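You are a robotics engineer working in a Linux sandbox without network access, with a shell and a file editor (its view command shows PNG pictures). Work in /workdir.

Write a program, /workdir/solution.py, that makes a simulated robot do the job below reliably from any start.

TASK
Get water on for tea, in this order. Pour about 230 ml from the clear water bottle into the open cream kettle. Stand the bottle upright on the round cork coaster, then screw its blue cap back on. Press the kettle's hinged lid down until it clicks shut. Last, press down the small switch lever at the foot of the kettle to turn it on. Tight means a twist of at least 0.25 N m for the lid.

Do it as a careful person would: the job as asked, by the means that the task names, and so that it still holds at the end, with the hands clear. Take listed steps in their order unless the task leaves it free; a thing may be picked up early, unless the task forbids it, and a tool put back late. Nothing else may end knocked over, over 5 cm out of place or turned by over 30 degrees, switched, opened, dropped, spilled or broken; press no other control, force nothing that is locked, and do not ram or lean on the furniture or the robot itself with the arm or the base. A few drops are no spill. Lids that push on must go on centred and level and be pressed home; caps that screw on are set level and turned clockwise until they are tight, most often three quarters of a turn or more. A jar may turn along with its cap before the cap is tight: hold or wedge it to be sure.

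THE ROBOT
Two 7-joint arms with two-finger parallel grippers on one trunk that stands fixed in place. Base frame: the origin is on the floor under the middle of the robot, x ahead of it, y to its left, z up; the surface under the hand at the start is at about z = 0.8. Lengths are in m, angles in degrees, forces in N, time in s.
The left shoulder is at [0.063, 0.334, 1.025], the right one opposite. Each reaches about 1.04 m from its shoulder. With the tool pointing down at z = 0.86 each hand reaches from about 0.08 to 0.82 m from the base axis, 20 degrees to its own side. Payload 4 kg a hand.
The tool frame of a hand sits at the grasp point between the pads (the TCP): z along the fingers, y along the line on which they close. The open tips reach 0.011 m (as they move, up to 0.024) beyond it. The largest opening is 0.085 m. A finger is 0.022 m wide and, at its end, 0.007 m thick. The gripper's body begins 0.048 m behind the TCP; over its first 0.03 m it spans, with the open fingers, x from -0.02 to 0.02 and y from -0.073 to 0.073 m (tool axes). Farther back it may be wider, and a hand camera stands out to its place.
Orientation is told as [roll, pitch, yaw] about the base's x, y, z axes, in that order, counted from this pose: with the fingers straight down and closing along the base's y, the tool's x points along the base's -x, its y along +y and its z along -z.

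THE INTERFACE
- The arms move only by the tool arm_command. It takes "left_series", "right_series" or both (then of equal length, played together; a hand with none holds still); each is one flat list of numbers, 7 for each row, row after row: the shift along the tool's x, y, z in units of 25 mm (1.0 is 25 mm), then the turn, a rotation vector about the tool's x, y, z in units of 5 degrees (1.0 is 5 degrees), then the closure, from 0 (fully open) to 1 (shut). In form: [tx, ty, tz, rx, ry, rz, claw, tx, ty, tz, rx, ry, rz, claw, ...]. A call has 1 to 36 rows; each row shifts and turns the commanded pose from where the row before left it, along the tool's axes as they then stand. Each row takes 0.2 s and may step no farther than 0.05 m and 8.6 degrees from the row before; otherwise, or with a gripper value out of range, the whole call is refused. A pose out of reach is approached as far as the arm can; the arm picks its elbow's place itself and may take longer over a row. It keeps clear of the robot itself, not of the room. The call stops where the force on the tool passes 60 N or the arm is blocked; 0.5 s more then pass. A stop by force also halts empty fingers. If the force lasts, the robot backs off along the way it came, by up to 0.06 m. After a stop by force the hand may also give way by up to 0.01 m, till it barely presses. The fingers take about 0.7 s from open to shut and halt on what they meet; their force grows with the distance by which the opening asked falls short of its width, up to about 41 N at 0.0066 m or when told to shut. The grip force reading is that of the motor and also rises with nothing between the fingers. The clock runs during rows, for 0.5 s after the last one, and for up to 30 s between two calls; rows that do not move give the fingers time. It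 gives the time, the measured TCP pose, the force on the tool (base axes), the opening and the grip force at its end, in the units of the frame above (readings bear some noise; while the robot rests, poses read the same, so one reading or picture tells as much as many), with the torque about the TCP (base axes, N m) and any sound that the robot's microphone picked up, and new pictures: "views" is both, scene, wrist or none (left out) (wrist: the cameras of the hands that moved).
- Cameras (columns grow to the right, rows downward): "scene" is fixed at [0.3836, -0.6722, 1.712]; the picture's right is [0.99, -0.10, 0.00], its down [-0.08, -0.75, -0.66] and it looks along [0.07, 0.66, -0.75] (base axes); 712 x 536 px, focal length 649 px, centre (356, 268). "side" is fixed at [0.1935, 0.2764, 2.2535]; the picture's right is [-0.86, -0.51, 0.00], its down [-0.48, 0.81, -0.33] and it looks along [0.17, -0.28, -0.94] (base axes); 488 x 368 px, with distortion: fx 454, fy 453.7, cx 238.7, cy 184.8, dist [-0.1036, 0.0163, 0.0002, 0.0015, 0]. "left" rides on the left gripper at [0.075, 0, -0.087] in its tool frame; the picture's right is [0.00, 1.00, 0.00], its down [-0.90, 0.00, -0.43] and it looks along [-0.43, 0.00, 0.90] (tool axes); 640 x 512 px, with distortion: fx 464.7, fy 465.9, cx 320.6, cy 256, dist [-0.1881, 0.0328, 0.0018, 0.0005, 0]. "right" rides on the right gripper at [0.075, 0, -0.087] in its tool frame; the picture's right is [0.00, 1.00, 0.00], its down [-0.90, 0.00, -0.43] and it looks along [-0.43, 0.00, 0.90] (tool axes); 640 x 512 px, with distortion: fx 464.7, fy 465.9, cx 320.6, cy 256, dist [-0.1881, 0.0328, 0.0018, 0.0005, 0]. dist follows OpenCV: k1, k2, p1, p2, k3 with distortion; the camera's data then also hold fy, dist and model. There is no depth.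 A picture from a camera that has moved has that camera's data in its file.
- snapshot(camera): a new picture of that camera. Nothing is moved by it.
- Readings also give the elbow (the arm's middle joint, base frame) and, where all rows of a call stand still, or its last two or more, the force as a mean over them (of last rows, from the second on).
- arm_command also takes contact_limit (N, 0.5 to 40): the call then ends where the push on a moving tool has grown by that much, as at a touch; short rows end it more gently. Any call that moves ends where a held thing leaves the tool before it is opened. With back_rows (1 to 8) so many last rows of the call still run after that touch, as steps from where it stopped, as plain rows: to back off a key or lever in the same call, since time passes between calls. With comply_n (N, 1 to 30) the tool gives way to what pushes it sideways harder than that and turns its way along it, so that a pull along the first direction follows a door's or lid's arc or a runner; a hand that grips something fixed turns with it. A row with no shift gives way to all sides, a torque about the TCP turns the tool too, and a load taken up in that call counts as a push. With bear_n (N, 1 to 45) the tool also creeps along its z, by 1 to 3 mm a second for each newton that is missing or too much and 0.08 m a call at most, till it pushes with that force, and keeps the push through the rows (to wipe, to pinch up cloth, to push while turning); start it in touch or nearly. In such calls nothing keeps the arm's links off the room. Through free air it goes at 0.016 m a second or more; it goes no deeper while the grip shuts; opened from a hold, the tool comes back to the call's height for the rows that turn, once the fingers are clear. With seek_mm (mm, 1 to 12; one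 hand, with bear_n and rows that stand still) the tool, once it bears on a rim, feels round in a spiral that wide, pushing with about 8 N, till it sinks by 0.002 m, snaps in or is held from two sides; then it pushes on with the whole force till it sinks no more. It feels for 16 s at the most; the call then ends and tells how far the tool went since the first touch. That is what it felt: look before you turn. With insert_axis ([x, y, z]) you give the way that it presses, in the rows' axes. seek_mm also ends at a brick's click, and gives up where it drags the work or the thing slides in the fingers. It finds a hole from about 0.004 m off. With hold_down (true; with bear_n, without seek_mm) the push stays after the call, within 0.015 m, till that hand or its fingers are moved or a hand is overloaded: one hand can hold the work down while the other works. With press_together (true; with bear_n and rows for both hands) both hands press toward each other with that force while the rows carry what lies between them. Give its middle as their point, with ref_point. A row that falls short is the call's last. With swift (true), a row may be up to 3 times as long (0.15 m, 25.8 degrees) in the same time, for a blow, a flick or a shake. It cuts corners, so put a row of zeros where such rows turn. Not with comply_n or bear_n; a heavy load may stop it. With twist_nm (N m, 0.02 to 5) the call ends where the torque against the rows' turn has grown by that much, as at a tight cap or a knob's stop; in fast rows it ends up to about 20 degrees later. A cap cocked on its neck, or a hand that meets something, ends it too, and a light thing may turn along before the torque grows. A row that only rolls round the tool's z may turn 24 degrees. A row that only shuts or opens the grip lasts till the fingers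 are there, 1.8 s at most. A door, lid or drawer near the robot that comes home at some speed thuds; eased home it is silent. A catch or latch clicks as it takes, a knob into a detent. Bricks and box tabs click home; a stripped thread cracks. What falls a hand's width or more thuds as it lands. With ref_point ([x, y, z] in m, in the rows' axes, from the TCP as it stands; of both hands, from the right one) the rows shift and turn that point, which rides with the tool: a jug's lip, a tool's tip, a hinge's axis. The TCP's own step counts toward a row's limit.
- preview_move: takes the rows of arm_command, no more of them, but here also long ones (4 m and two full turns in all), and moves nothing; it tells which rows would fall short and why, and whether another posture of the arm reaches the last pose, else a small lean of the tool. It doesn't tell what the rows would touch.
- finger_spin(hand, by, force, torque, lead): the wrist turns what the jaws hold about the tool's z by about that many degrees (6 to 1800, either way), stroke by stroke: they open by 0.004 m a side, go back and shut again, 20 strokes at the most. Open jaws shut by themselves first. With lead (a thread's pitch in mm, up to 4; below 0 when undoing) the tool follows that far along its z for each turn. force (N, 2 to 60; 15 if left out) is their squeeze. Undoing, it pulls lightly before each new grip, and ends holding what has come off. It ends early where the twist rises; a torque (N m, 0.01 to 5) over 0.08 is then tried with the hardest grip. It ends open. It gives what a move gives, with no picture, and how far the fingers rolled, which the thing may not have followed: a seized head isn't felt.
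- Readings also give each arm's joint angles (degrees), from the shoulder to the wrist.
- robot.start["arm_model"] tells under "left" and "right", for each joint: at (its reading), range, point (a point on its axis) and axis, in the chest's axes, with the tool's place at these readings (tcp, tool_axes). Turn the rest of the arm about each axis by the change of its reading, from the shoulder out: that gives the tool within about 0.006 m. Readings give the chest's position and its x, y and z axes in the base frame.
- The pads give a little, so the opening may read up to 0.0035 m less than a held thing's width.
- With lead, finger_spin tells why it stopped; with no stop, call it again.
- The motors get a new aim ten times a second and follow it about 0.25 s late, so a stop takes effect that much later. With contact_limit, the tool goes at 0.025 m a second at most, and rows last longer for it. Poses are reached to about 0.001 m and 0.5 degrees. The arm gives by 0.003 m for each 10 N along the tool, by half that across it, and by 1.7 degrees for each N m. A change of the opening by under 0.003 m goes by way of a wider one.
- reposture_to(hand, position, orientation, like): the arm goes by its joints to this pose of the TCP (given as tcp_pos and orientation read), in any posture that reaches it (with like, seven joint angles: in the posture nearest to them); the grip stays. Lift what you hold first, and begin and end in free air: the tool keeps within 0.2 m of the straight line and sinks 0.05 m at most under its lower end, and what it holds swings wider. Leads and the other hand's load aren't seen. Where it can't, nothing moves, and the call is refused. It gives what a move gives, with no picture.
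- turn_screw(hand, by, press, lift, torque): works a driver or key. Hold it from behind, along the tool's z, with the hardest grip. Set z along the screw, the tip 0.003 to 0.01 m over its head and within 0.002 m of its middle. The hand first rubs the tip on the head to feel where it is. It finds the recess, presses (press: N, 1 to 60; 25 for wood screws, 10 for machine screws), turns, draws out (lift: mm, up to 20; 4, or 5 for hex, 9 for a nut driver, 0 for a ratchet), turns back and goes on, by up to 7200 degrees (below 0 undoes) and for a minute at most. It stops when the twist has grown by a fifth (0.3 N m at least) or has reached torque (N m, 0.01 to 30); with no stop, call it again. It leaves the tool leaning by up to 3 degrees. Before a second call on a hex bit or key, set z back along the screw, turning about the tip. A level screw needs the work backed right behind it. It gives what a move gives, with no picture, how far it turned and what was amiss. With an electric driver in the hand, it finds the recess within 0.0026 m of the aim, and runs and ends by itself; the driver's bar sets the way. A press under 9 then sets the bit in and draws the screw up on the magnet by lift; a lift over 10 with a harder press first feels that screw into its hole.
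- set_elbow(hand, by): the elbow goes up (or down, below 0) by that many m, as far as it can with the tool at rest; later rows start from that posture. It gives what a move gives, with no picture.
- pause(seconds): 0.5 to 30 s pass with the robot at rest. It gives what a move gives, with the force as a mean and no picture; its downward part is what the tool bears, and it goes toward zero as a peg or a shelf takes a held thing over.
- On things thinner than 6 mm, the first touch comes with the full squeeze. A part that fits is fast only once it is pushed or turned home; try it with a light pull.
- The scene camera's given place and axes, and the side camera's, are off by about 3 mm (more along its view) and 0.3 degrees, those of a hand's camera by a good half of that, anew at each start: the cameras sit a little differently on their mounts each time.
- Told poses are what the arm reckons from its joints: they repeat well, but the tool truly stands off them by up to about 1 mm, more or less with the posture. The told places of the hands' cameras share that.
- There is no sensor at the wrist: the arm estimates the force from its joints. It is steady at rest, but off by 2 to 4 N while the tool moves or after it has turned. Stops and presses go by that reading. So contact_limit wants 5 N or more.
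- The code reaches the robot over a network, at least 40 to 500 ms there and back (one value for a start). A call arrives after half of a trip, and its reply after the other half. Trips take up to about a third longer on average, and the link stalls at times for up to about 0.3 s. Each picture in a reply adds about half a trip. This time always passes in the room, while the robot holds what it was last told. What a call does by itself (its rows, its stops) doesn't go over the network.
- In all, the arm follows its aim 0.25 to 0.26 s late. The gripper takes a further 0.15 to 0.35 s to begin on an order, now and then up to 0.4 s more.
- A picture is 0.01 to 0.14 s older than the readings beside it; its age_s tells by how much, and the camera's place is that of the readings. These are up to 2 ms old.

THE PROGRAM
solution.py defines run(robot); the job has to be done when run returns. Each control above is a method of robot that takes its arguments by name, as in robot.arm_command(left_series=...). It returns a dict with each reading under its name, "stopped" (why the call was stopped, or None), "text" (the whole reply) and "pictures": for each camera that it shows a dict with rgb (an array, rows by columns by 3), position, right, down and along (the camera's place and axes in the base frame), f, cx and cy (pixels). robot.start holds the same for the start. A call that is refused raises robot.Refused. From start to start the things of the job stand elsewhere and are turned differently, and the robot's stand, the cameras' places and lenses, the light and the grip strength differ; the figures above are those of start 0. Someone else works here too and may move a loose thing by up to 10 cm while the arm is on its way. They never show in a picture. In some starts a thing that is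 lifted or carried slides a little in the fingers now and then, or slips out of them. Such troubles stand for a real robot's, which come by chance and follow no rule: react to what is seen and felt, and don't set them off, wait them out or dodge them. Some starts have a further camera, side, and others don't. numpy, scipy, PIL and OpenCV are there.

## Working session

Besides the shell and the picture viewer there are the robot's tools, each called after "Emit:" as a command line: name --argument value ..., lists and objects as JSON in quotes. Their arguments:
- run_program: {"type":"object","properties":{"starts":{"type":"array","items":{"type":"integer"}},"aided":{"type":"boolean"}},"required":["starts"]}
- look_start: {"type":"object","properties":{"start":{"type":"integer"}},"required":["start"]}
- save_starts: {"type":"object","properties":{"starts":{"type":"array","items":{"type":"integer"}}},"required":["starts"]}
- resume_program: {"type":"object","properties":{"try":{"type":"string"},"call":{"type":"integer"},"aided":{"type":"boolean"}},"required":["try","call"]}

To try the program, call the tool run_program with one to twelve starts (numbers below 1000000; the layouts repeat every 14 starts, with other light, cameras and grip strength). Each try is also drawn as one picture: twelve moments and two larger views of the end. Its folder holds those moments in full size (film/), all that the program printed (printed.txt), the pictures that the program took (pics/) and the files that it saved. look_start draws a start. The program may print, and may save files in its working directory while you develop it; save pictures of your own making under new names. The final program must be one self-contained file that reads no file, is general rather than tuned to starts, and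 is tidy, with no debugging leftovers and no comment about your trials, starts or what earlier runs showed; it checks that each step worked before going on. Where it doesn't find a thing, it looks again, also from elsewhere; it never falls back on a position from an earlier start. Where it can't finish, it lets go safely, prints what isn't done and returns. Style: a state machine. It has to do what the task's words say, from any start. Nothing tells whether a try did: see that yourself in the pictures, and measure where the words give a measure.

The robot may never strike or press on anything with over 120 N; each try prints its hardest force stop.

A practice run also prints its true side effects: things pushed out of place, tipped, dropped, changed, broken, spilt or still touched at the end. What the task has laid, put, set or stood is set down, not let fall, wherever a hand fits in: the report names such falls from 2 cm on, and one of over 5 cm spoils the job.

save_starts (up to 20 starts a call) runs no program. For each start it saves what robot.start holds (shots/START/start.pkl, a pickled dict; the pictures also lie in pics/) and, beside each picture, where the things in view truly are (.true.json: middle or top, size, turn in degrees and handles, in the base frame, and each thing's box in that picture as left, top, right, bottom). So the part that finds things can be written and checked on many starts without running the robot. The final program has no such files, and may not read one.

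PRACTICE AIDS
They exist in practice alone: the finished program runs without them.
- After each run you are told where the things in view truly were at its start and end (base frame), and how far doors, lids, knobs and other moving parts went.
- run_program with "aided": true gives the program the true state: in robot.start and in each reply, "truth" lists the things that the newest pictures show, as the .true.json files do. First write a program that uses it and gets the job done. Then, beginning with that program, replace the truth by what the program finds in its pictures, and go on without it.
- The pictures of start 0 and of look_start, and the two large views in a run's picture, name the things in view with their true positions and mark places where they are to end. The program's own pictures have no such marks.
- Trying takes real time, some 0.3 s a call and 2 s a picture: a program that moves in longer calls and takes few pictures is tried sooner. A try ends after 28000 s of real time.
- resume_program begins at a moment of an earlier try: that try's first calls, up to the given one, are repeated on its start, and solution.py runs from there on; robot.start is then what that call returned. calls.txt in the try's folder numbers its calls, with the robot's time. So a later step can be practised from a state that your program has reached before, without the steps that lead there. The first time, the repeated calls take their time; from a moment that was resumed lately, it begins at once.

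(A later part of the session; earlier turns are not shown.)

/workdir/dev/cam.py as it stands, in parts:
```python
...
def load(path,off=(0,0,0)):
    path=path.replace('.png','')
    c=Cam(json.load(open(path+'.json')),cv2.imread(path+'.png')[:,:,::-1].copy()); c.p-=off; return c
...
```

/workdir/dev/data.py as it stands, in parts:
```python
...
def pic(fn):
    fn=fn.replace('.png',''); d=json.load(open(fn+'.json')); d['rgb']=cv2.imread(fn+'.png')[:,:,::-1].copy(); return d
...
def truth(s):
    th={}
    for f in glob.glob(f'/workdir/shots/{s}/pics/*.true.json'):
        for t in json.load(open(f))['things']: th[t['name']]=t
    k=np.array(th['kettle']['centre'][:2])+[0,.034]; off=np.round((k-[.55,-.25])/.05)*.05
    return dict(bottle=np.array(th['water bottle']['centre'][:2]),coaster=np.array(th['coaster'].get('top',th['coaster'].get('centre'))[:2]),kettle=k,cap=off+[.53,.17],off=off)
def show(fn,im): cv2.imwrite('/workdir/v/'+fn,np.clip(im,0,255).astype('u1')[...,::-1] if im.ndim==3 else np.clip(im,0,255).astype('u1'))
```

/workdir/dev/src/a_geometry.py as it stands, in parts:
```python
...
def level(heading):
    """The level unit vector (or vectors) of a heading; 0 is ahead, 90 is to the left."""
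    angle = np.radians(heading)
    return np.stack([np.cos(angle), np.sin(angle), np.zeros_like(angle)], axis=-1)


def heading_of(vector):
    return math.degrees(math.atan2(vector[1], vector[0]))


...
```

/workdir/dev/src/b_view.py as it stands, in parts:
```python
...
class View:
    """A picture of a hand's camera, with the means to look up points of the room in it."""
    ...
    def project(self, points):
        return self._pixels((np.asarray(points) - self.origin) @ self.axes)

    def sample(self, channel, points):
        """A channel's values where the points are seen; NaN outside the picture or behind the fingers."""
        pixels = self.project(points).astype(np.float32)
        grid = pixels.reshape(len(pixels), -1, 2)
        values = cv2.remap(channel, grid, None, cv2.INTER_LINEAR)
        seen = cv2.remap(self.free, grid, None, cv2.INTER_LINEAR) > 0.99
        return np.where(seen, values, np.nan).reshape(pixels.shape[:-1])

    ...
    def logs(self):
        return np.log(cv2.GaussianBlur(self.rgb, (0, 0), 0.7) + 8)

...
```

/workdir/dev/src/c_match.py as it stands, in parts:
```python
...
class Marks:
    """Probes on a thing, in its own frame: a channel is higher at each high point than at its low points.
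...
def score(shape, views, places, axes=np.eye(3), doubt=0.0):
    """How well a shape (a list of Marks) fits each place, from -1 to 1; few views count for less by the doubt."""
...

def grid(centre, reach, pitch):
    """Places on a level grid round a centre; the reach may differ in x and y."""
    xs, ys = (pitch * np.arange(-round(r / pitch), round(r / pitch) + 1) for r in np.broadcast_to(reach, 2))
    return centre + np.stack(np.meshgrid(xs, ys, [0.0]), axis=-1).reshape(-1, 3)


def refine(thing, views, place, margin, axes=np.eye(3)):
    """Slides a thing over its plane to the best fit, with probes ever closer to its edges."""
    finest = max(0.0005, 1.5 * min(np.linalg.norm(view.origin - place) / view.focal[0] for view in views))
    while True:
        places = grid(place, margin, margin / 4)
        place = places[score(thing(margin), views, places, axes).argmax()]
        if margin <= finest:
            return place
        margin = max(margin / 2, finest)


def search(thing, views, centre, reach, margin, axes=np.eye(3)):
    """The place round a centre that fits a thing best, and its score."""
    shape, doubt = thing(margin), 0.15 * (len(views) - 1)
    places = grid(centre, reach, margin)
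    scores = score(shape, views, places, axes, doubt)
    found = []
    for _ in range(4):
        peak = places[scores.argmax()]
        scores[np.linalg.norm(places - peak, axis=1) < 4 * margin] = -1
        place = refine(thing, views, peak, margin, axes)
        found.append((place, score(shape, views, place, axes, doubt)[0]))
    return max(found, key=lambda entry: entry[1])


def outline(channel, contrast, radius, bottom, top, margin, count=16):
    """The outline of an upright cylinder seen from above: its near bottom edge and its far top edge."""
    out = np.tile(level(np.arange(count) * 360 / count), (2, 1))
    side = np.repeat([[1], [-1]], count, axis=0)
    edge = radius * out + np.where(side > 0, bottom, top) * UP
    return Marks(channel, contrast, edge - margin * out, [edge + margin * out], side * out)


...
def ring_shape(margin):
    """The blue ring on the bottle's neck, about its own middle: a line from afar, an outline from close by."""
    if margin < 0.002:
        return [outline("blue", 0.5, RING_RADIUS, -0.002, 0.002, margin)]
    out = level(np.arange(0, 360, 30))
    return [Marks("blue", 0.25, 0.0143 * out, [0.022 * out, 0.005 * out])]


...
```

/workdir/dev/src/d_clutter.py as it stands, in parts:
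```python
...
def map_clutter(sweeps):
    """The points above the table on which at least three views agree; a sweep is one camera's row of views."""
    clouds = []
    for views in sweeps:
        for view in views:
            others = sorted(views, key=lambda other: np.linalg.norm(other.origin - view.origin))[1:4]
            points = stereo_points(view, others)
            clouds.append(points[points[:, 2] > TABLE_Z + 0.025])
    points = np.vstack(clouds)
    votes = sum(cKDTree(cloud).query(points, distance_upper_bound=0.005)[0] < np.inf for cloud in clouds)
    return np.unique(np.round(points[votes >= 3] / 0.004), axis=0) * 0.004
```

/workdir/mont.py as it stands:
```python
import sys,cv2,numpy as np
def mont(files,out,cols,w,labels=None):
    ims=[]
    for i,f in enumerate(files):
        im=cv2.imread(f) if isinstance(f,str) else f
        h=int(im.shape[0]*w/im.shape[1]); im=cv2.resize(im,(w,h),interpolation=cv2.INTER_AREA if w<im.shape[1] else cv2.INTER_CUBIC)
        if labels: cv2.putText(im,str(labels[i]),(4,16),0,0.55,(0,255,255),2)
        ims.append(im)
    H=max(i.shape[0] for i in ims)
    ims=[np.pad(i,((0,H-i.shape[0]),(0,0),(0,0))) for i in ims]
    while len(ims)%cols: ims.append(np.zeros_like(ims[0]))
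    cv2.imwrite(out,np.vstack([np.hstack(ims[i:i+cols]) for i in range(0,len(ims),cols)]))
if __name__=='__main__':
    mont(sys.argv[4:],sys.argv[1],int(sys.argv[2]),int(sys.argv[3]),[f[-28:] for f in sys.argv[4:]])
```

View /workdir/v/a.png

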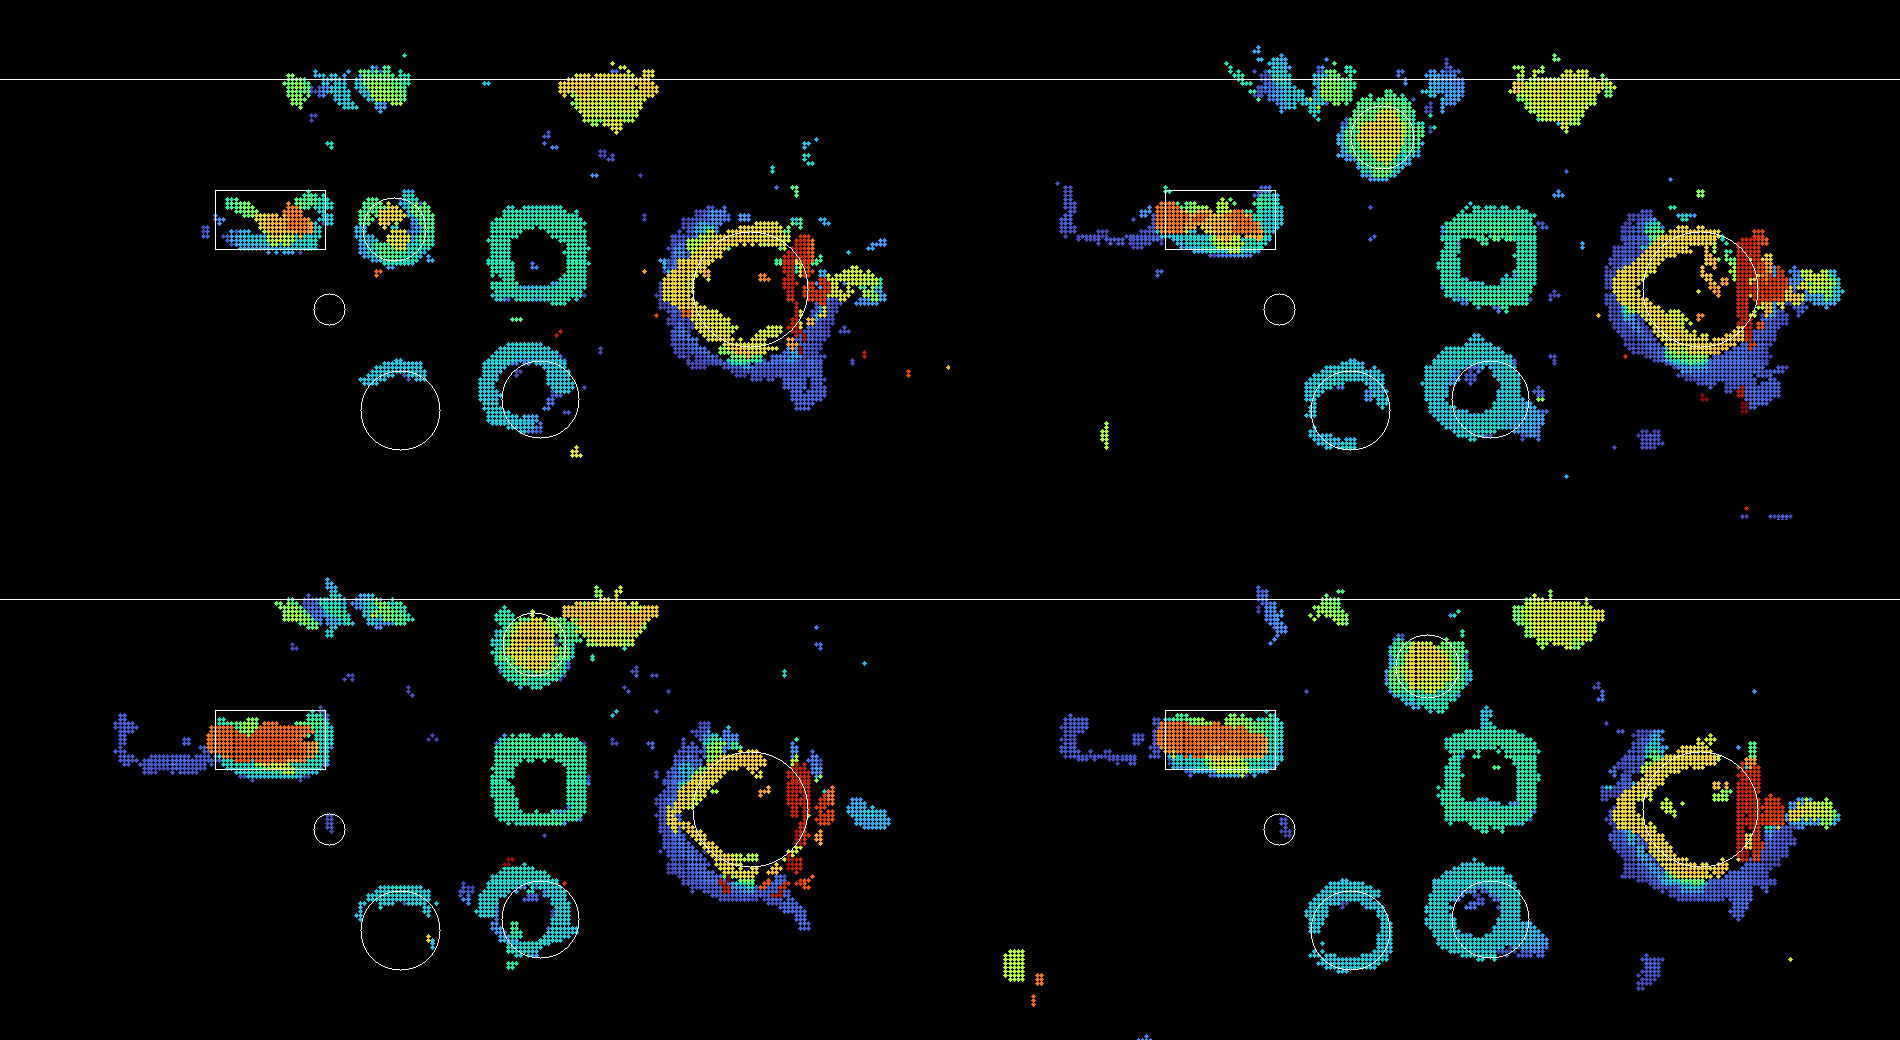

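```bash
cd /workdir/dev; python3 - <<'E'
s=open('src/d_clutter.py').read()
s=s.replace('''    return np.unique(np.round(points[votes >= 3] / 0.004), axis=0) * 0.004
''','''    cells = np.unique(np.round(points[votes >= 3] / 0.004), axis=0) * 0.004
    return cells[cKDTree(cells).query_ball_point(cells, 0.013, return_length=True) >= 16]
''')
open('src/d_clutter.py','w').write(s)
s=open('src/c_match.py').read()
i=s.index('def grid('); j=s.index('def outline(')
s=s[:i]+'''def grid(centre, reach, pitch):
    """Places on a grid round a centre, out to a reach along x, y and z."""
    lines = (pitch * np.arange(-round(r / pitch), round(r / pitch) + 1) for r in reach)
    return centre + np.stack(np.meshgrid(*lines), axis=-1).reshape(-1, 3)


def refine(thing, views, place, margin, free, axes):
    """Moves a thing along the free axes to its best fit, with probes ever closer to its edges."""
    finest = max(0.0004, 1.5 * min(np.linalg.norm(view.origin - place) / view.focal[0] for view in views))
    while True:
        shape = thing(margin)
        for _ in range(4):
            places = grid(place, 0.75 * margin * free, margin / 4)
            place, before = places[score(shape, views, places, axes).argmax()], place
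            if np.abs(place - before).max() < 0.6 * margin:
                break
        if margin <= finest:
            return place
        margin = max(margin / 2, finest)


def search(thing, views, centre, reach, margin, axes=np.eye(3)):
    """The place round a centre that fits a thing best, and its score."""
    shape, doubt = thing(margin), 0.15 * (len(views) - 1)
    places = grid(centre, reach, margin)
    scores = score(shape, views, places, axes, doubt)
    found, enough = [], 0.7 * scores.max()
    while len(found) < 3 and scores.max() >= enough:
        peak = places[scores.argmax()]
        scores[np.linalg.norm(places - peak, axis=1) < 4 * margin] = -1
        place = refine(thing, views, peak, margin, np.sign(reach), axes)
        found.append((place, score(shape, views, place, axes, doubt)[0]))
    return max(found, key=lambda entry: entry[1], default=(centre, 0.0))


'''+s[j:]
open('src/c_match.py','w').write(s)
E
cat > t10.py <<'E'
from data import *
ims=[]
for n in ('035','091','140','189','236','282'):
    v=View(pic(f'../runs/009_start0/pics/{n}_right'),.06); t0=time.time()
    p,s=search(ring_shape,[v],np.array([.581,-.06,1.196]),(.02,.02,.02),.003); print(n,p,round(s,2),score(ring_shape(.0005),[v],p),round(time.time()-t0,2))
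    im=v.rgb.copy()*1.3
    for z in (-.002,.002):
        for u in v.project(p+.0156*level(np.arange(0,360,10))+z*UP): cv2.circle(im,(int(round(u[0])),int(round(u[1]))),1,(255,0,0) if z<0 else (255,255,0),-1)
    ims.append(np.clip(im,0,255).astype('u1')[...,::-1].copy())
mont(ims,'../v/a.png',3,640)
E
python3 t10.py
```

```text
035 [ 0.579  -0.0596  1.1933] 0.82 [0.6453] 0.04
091 [ 0.5787 -0.0593  1.1927] 0.84 [0.6477] 0.04
140 [ 0.5798 -0.059   1.1935] 0.82 [0.6596] 0.04
189 [ 0.5787 -0.0598  1.193 ] 0.83 [0.6427] 0.05
236 [ 0.5796 -0.0589  1.1927] 0.81 [0.6415] 0.07
282 [ 0.5804 -0.0592  1.1918] 0.75 [0.7141] 0.05
```

View /workdir/v/a.png

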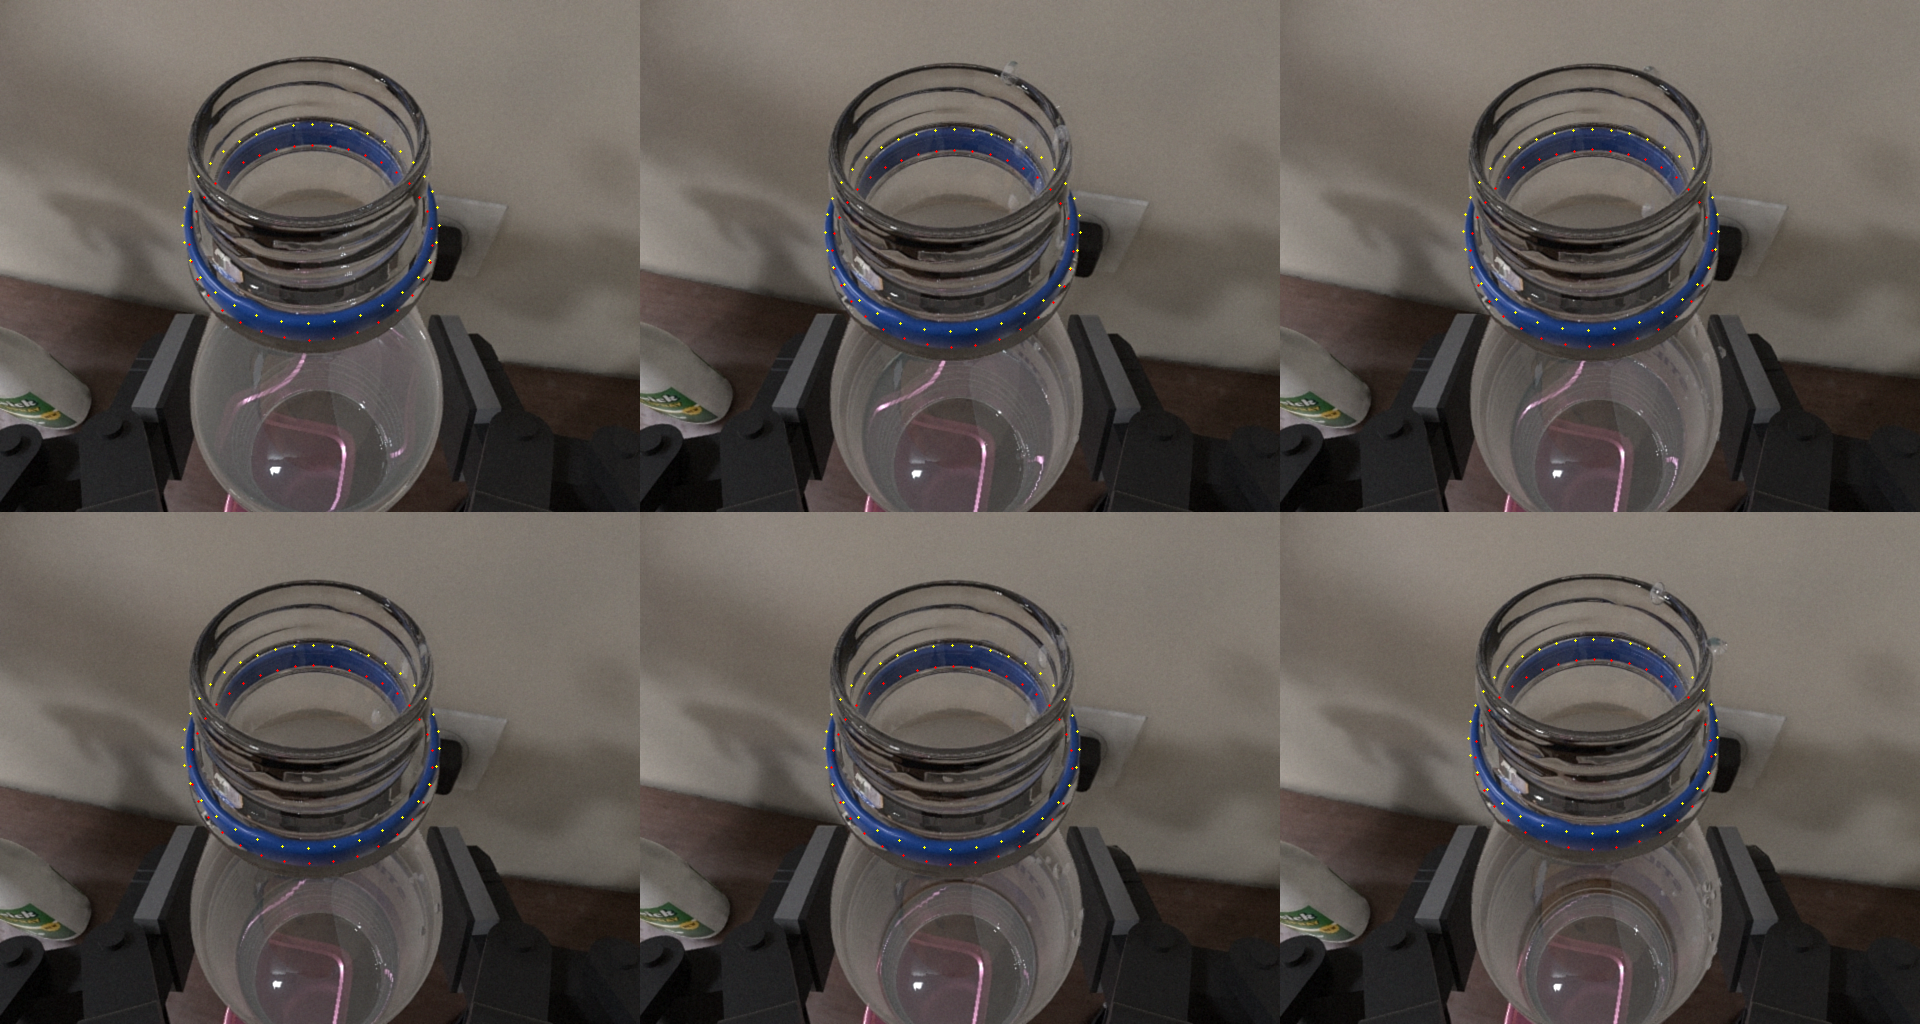

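```bash
cd /workdir/dev; ls ../runs/009_start0/pics/*left.png | xargs -n1 basename | tr '\n' ' '; cat > t11.py <<'E'
from data import *
import glob
F=sorted(glob.glob('../runs/009_start0/pics/*_left.png'))[1:]
rows=[]
def rgbs(v,P): return np.nan_to_num(np.dstack([v.sample(np.ascontiguousarray(v.rgb[...,c]),P) for c in range(3)]))
for k in (0,1):
  ims=[]
  for f in F[k::2]:
    v=View(pic(f),.085); c=np.array([.5805,-.06,.9935]); u=level(heading_of(v.origin-c)); w=np.cross(UP,u)
    P=c+np.linspace(.16,-.005,496)[:,None,None]*UP+np.linspace(-.04,.04,241)[None,:,None]*w
    im=rgbs(v,P)*1.5
    for zz in np.arange(0,.16,.01): y=int((.16-zz)*3000); im[y,:10]=255; cv2.putText(im,'%d'%round(zz*1000),(10,y+4),0,.35,(255,255,0))
    ims.append(im)
  rows.append(np.hstack(ims))
show('a.png',np.vstack(rows))
E
python3 t11.py
```

```text
070_left.png 072_left.png 122_left.png 124_left.png 170_left.png 172_left.png 218_left.png 220_left.png 264_left.png 266_left.png 310_left.png 312_left.png Traceback (most recent call last):
  File "/workdir/dev/t11.py", line 15, in <module>
    show('a.png',np.vstack(rows))
                 ~~~~~~~~~^^^^^^
    return _nx.concatenate(arrs, 0, dtype=dtype, casting=casting)
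           ~~~~~~~~~~~~~~~^^^^^^^^^^^^^^^^^^^^^^^^^^^^^^^^^^^^^^^
ValueError: all the input array dimensions except for the concatenation axis must match exactly, but along dimension 1, the array at index 0 has size 1446 and the array at index 1 has size 1205
```

View /workdir/v/a.png

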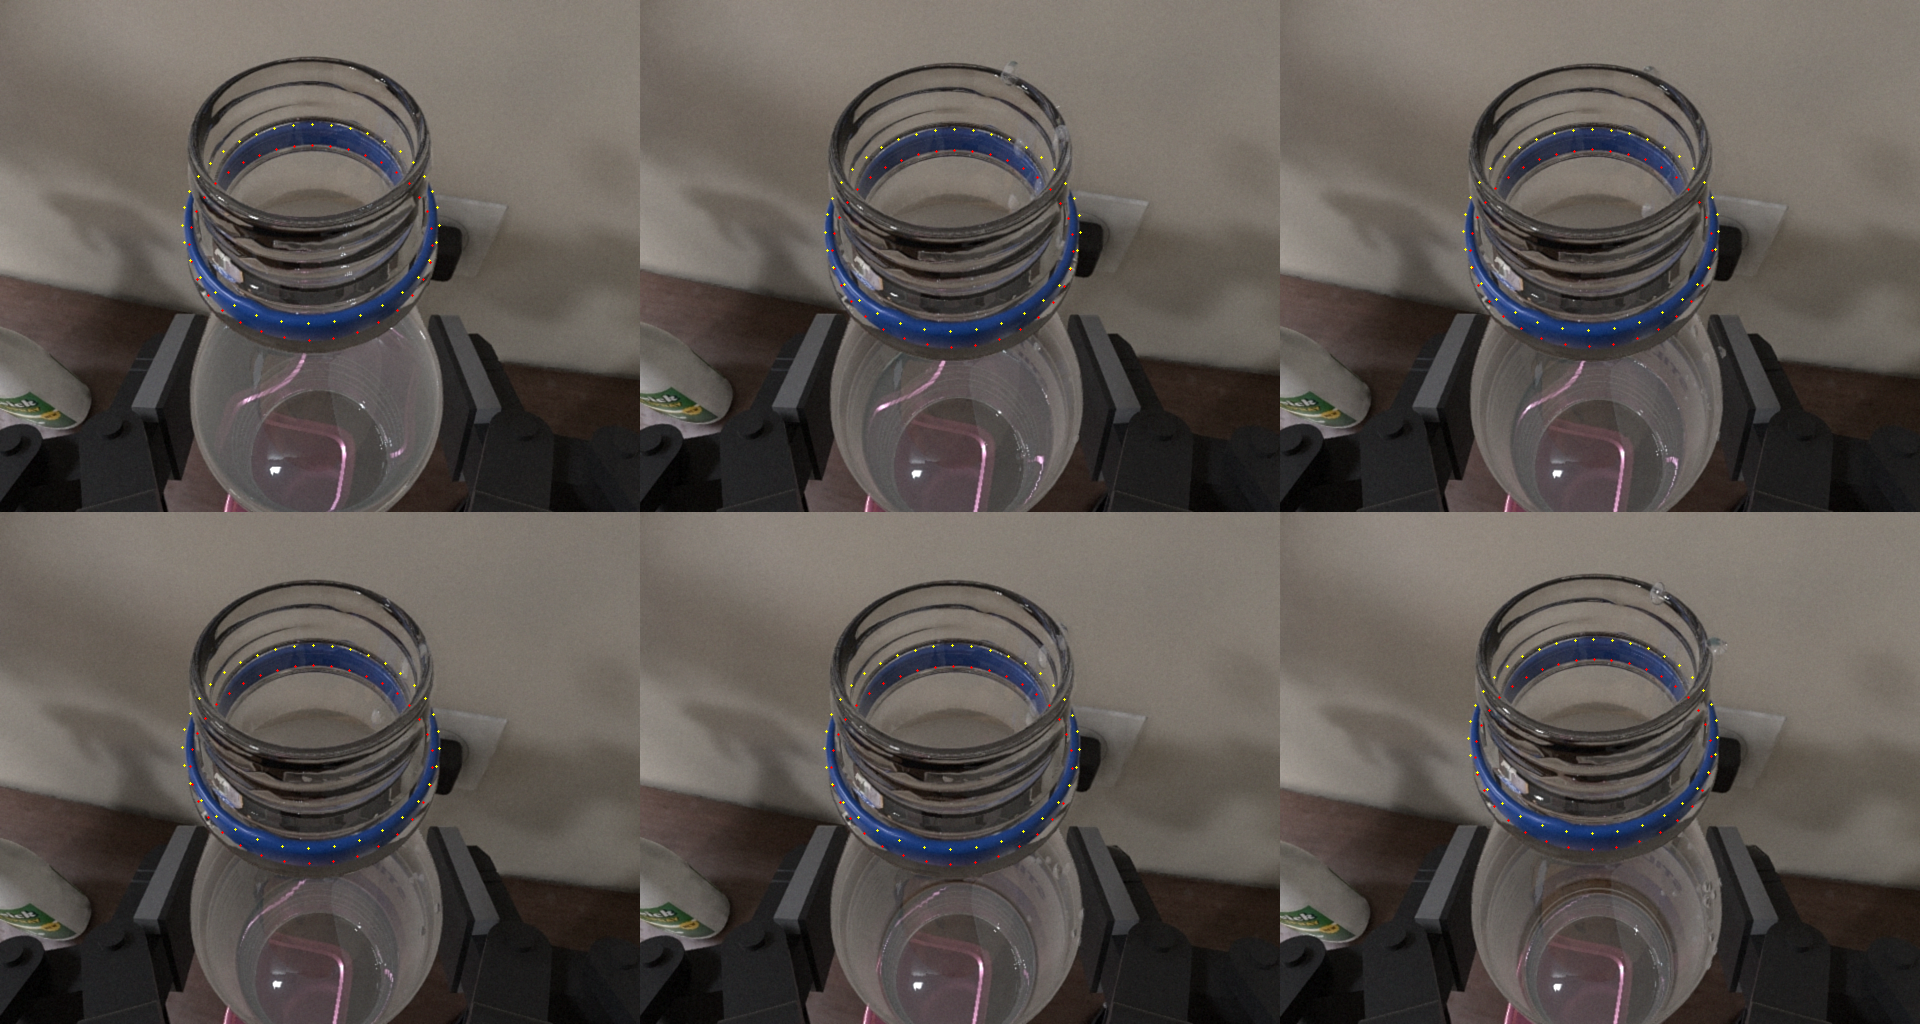

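```bash
cd /workdir/dev; sed -i "s/_left.png'))\[1:\]/_left.png'))/" t11.py; python3 t11.py
```

```text
(no output)
```

View /workdir/v/a.png

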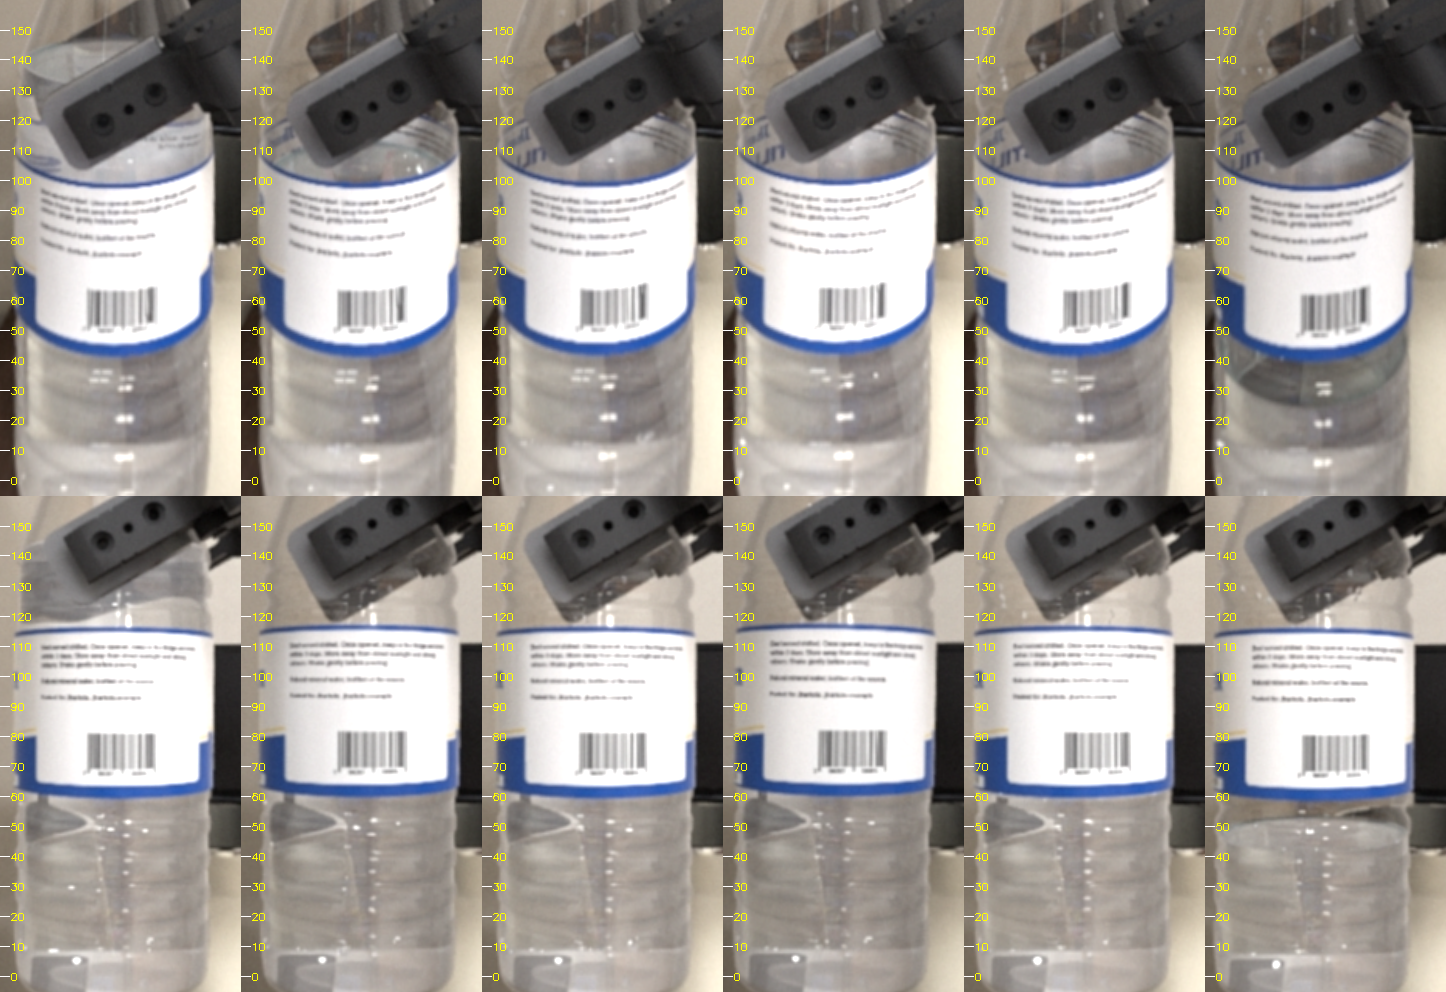

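```bash
cd /workdir/dev; cat > t12.py <<'E'
from data import *
ims=[]
for ch in range(3):
  for n in ('035','091','140','189','236','282'):
    v=View(pic(f'../runs/009_start0/pics/{n}_right'),.06); L=cv2.GaussianBlur(v.logs,(0,0),1)[290:,170:460]
    x=[L[...,1]-L[...,0],L[...,2]-L[...,0],L.mean(2)*.4][ch]
    ims.append(np.clip(128+(x-np.median(x[60:,60:230]))*900,0,255).astype('u1')[...,None].repeat(3,2))
mont(ims,'../v/a.png',6,320)
E
python3 t12.py
```

```text
(no output)
```

View /workdir/v/a.png

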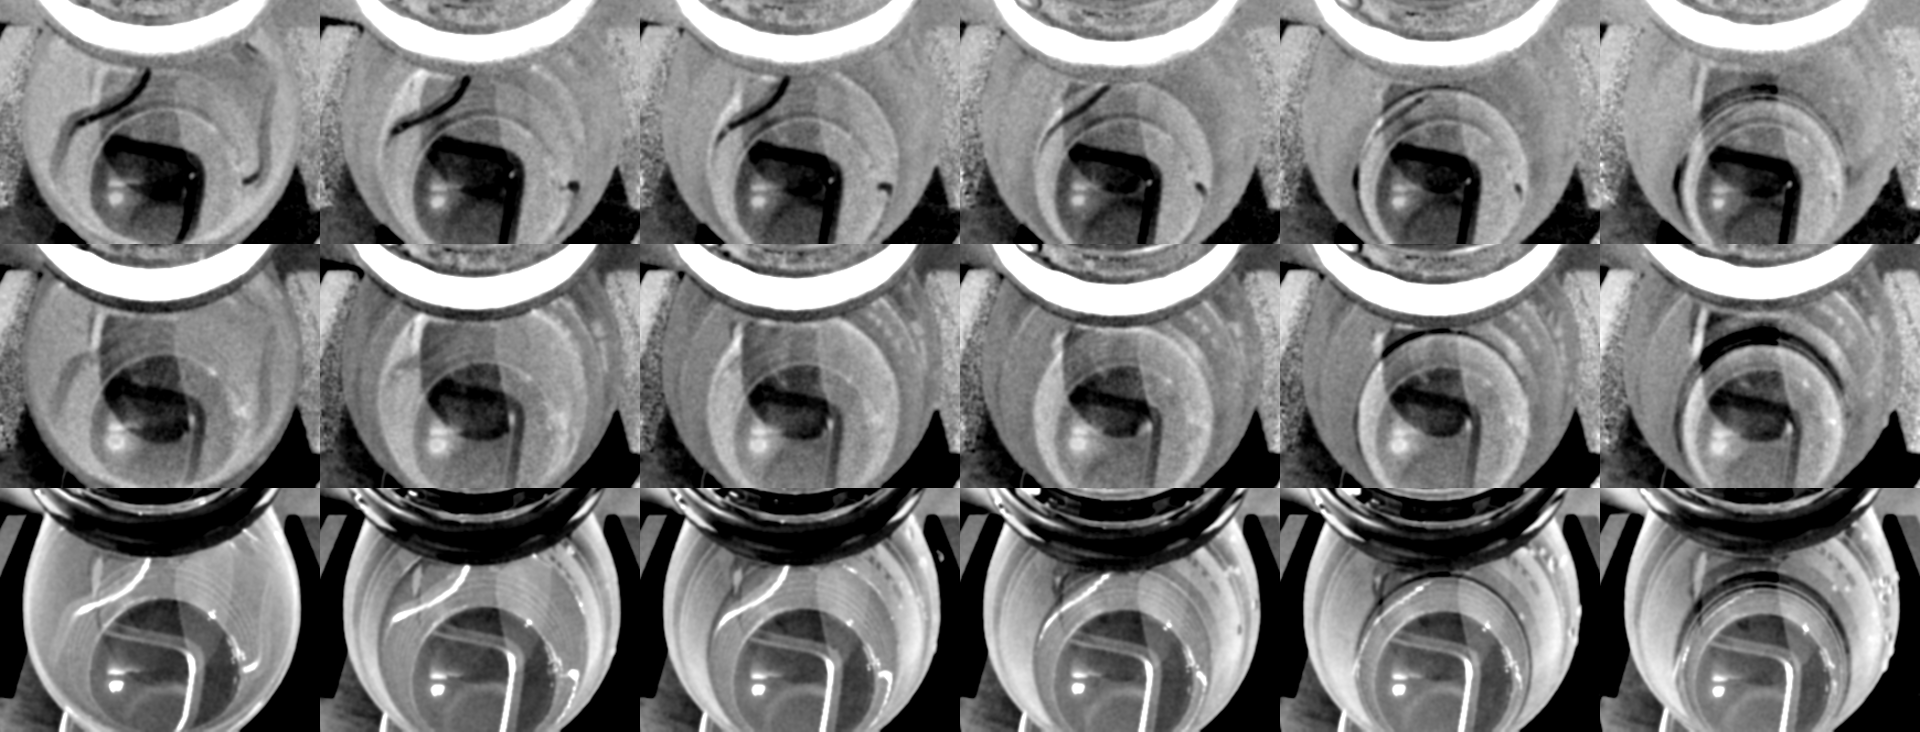

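```bash
cd /workdir/dev; cat >> src/b_view.py <<'E'
    @cached_property
    def cool(self):
        return cv2.GaussianBlur(self.logs[..., 2] - self.logs[..., 0], (0, 0), 0.8)

E
cat > t13.py <<'E'
from data import *
def water(R):
  def f(m):
    out=level(np.arange(0,360,6)); return [Marks('cool',.08,(R-m)*out,[(R+m)*out])]
  return f
for n in ('035','091','140','189','236','282'):
    v=View(pic(f'../runs/009_start0/pics/{n}_right'),.06); t0=time.time()
    p,s=search(ring_shape,[v],np.array([.581,-.06,1.196]),(.02,.02,.02),.003)
    foot=np.array([*p[:2],p[2]-.201]); o=[]
    for R in (.030,.031):
        w,s=search(water(R),[v],foot+.09*UP,(.005,.005,.06),.001); o.append('%s %.2f'%(((w-foot)*1000).round(1),s))
    print(n,*o,round(time.time()-t0,2),sep=' | ')
E
python3 t13.py
```

```text
035 | [  0.8   0.3 138. ] 0.40 | [  2.    0.5 134.4] 0.40 | 0.61
091 | [ -2.1  -3.1 113.2] 0.37 | [ -0.1  -2.5 113.5] 0.37 | 0.72
140 | [ 0.4 -0.3 86.1] 0.67 | [ 1.5  0.  81. ] 0.67 | 0.54
189 | [ 1.9  0.1 73.4] 0.77 | [ 3.   0.4 67.6] 0.76 | 0.65
236 | [ 0.6 -0.6 64.2] 0.97 | [ 1.8 -0.4 57.9] 0.97 | 0.7
282 | [ 0.7  0.4 50. ] 0.96 | [ 1.9  0.7 43.7] 0.95 | 0.66
```

```bash
cd /workdir/dev; python3 - <<'E'
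from data import *
for s in (0,5,9,12):
    P=np.load(f'cloud{s}.npy'); P=P[cKDTree(P).query_ball_point(P,.013,return_length=True)>=16]; print(s,len(P),np.percentile(P[:,0],[95,97,98,99,99.5])-truth(s)['off'][0])
F=sorted(glob.glob('../runs/008_start0/pics/*_right.png')); print([f[-13:-10] for f in F])
G=sorted(glob.glob('../runs/009_start0/pics/*_right.png')); print([f[-13:-10] for f in G])
mont(F[-7:]+[G[10]],'../v/a.png',4,480)
E
```

```text
0 15431 [0.748 0.752 0.752 0.756 0.76 ]
5 19791 [0.748 0.752 0.756 0.76  0.764]
9 19421 [0.74  0.744 0.748 0.752 0.752]
12 13481 [0.756 0.756 0.76  0.76  0.764]
['143', '167', '178', '190', '193', '195', '211', '214']
['035', '082', '085', '091', '132', '135', '140', '181', '184', '189', '229', '231', '236', '275', '277', '282']
```

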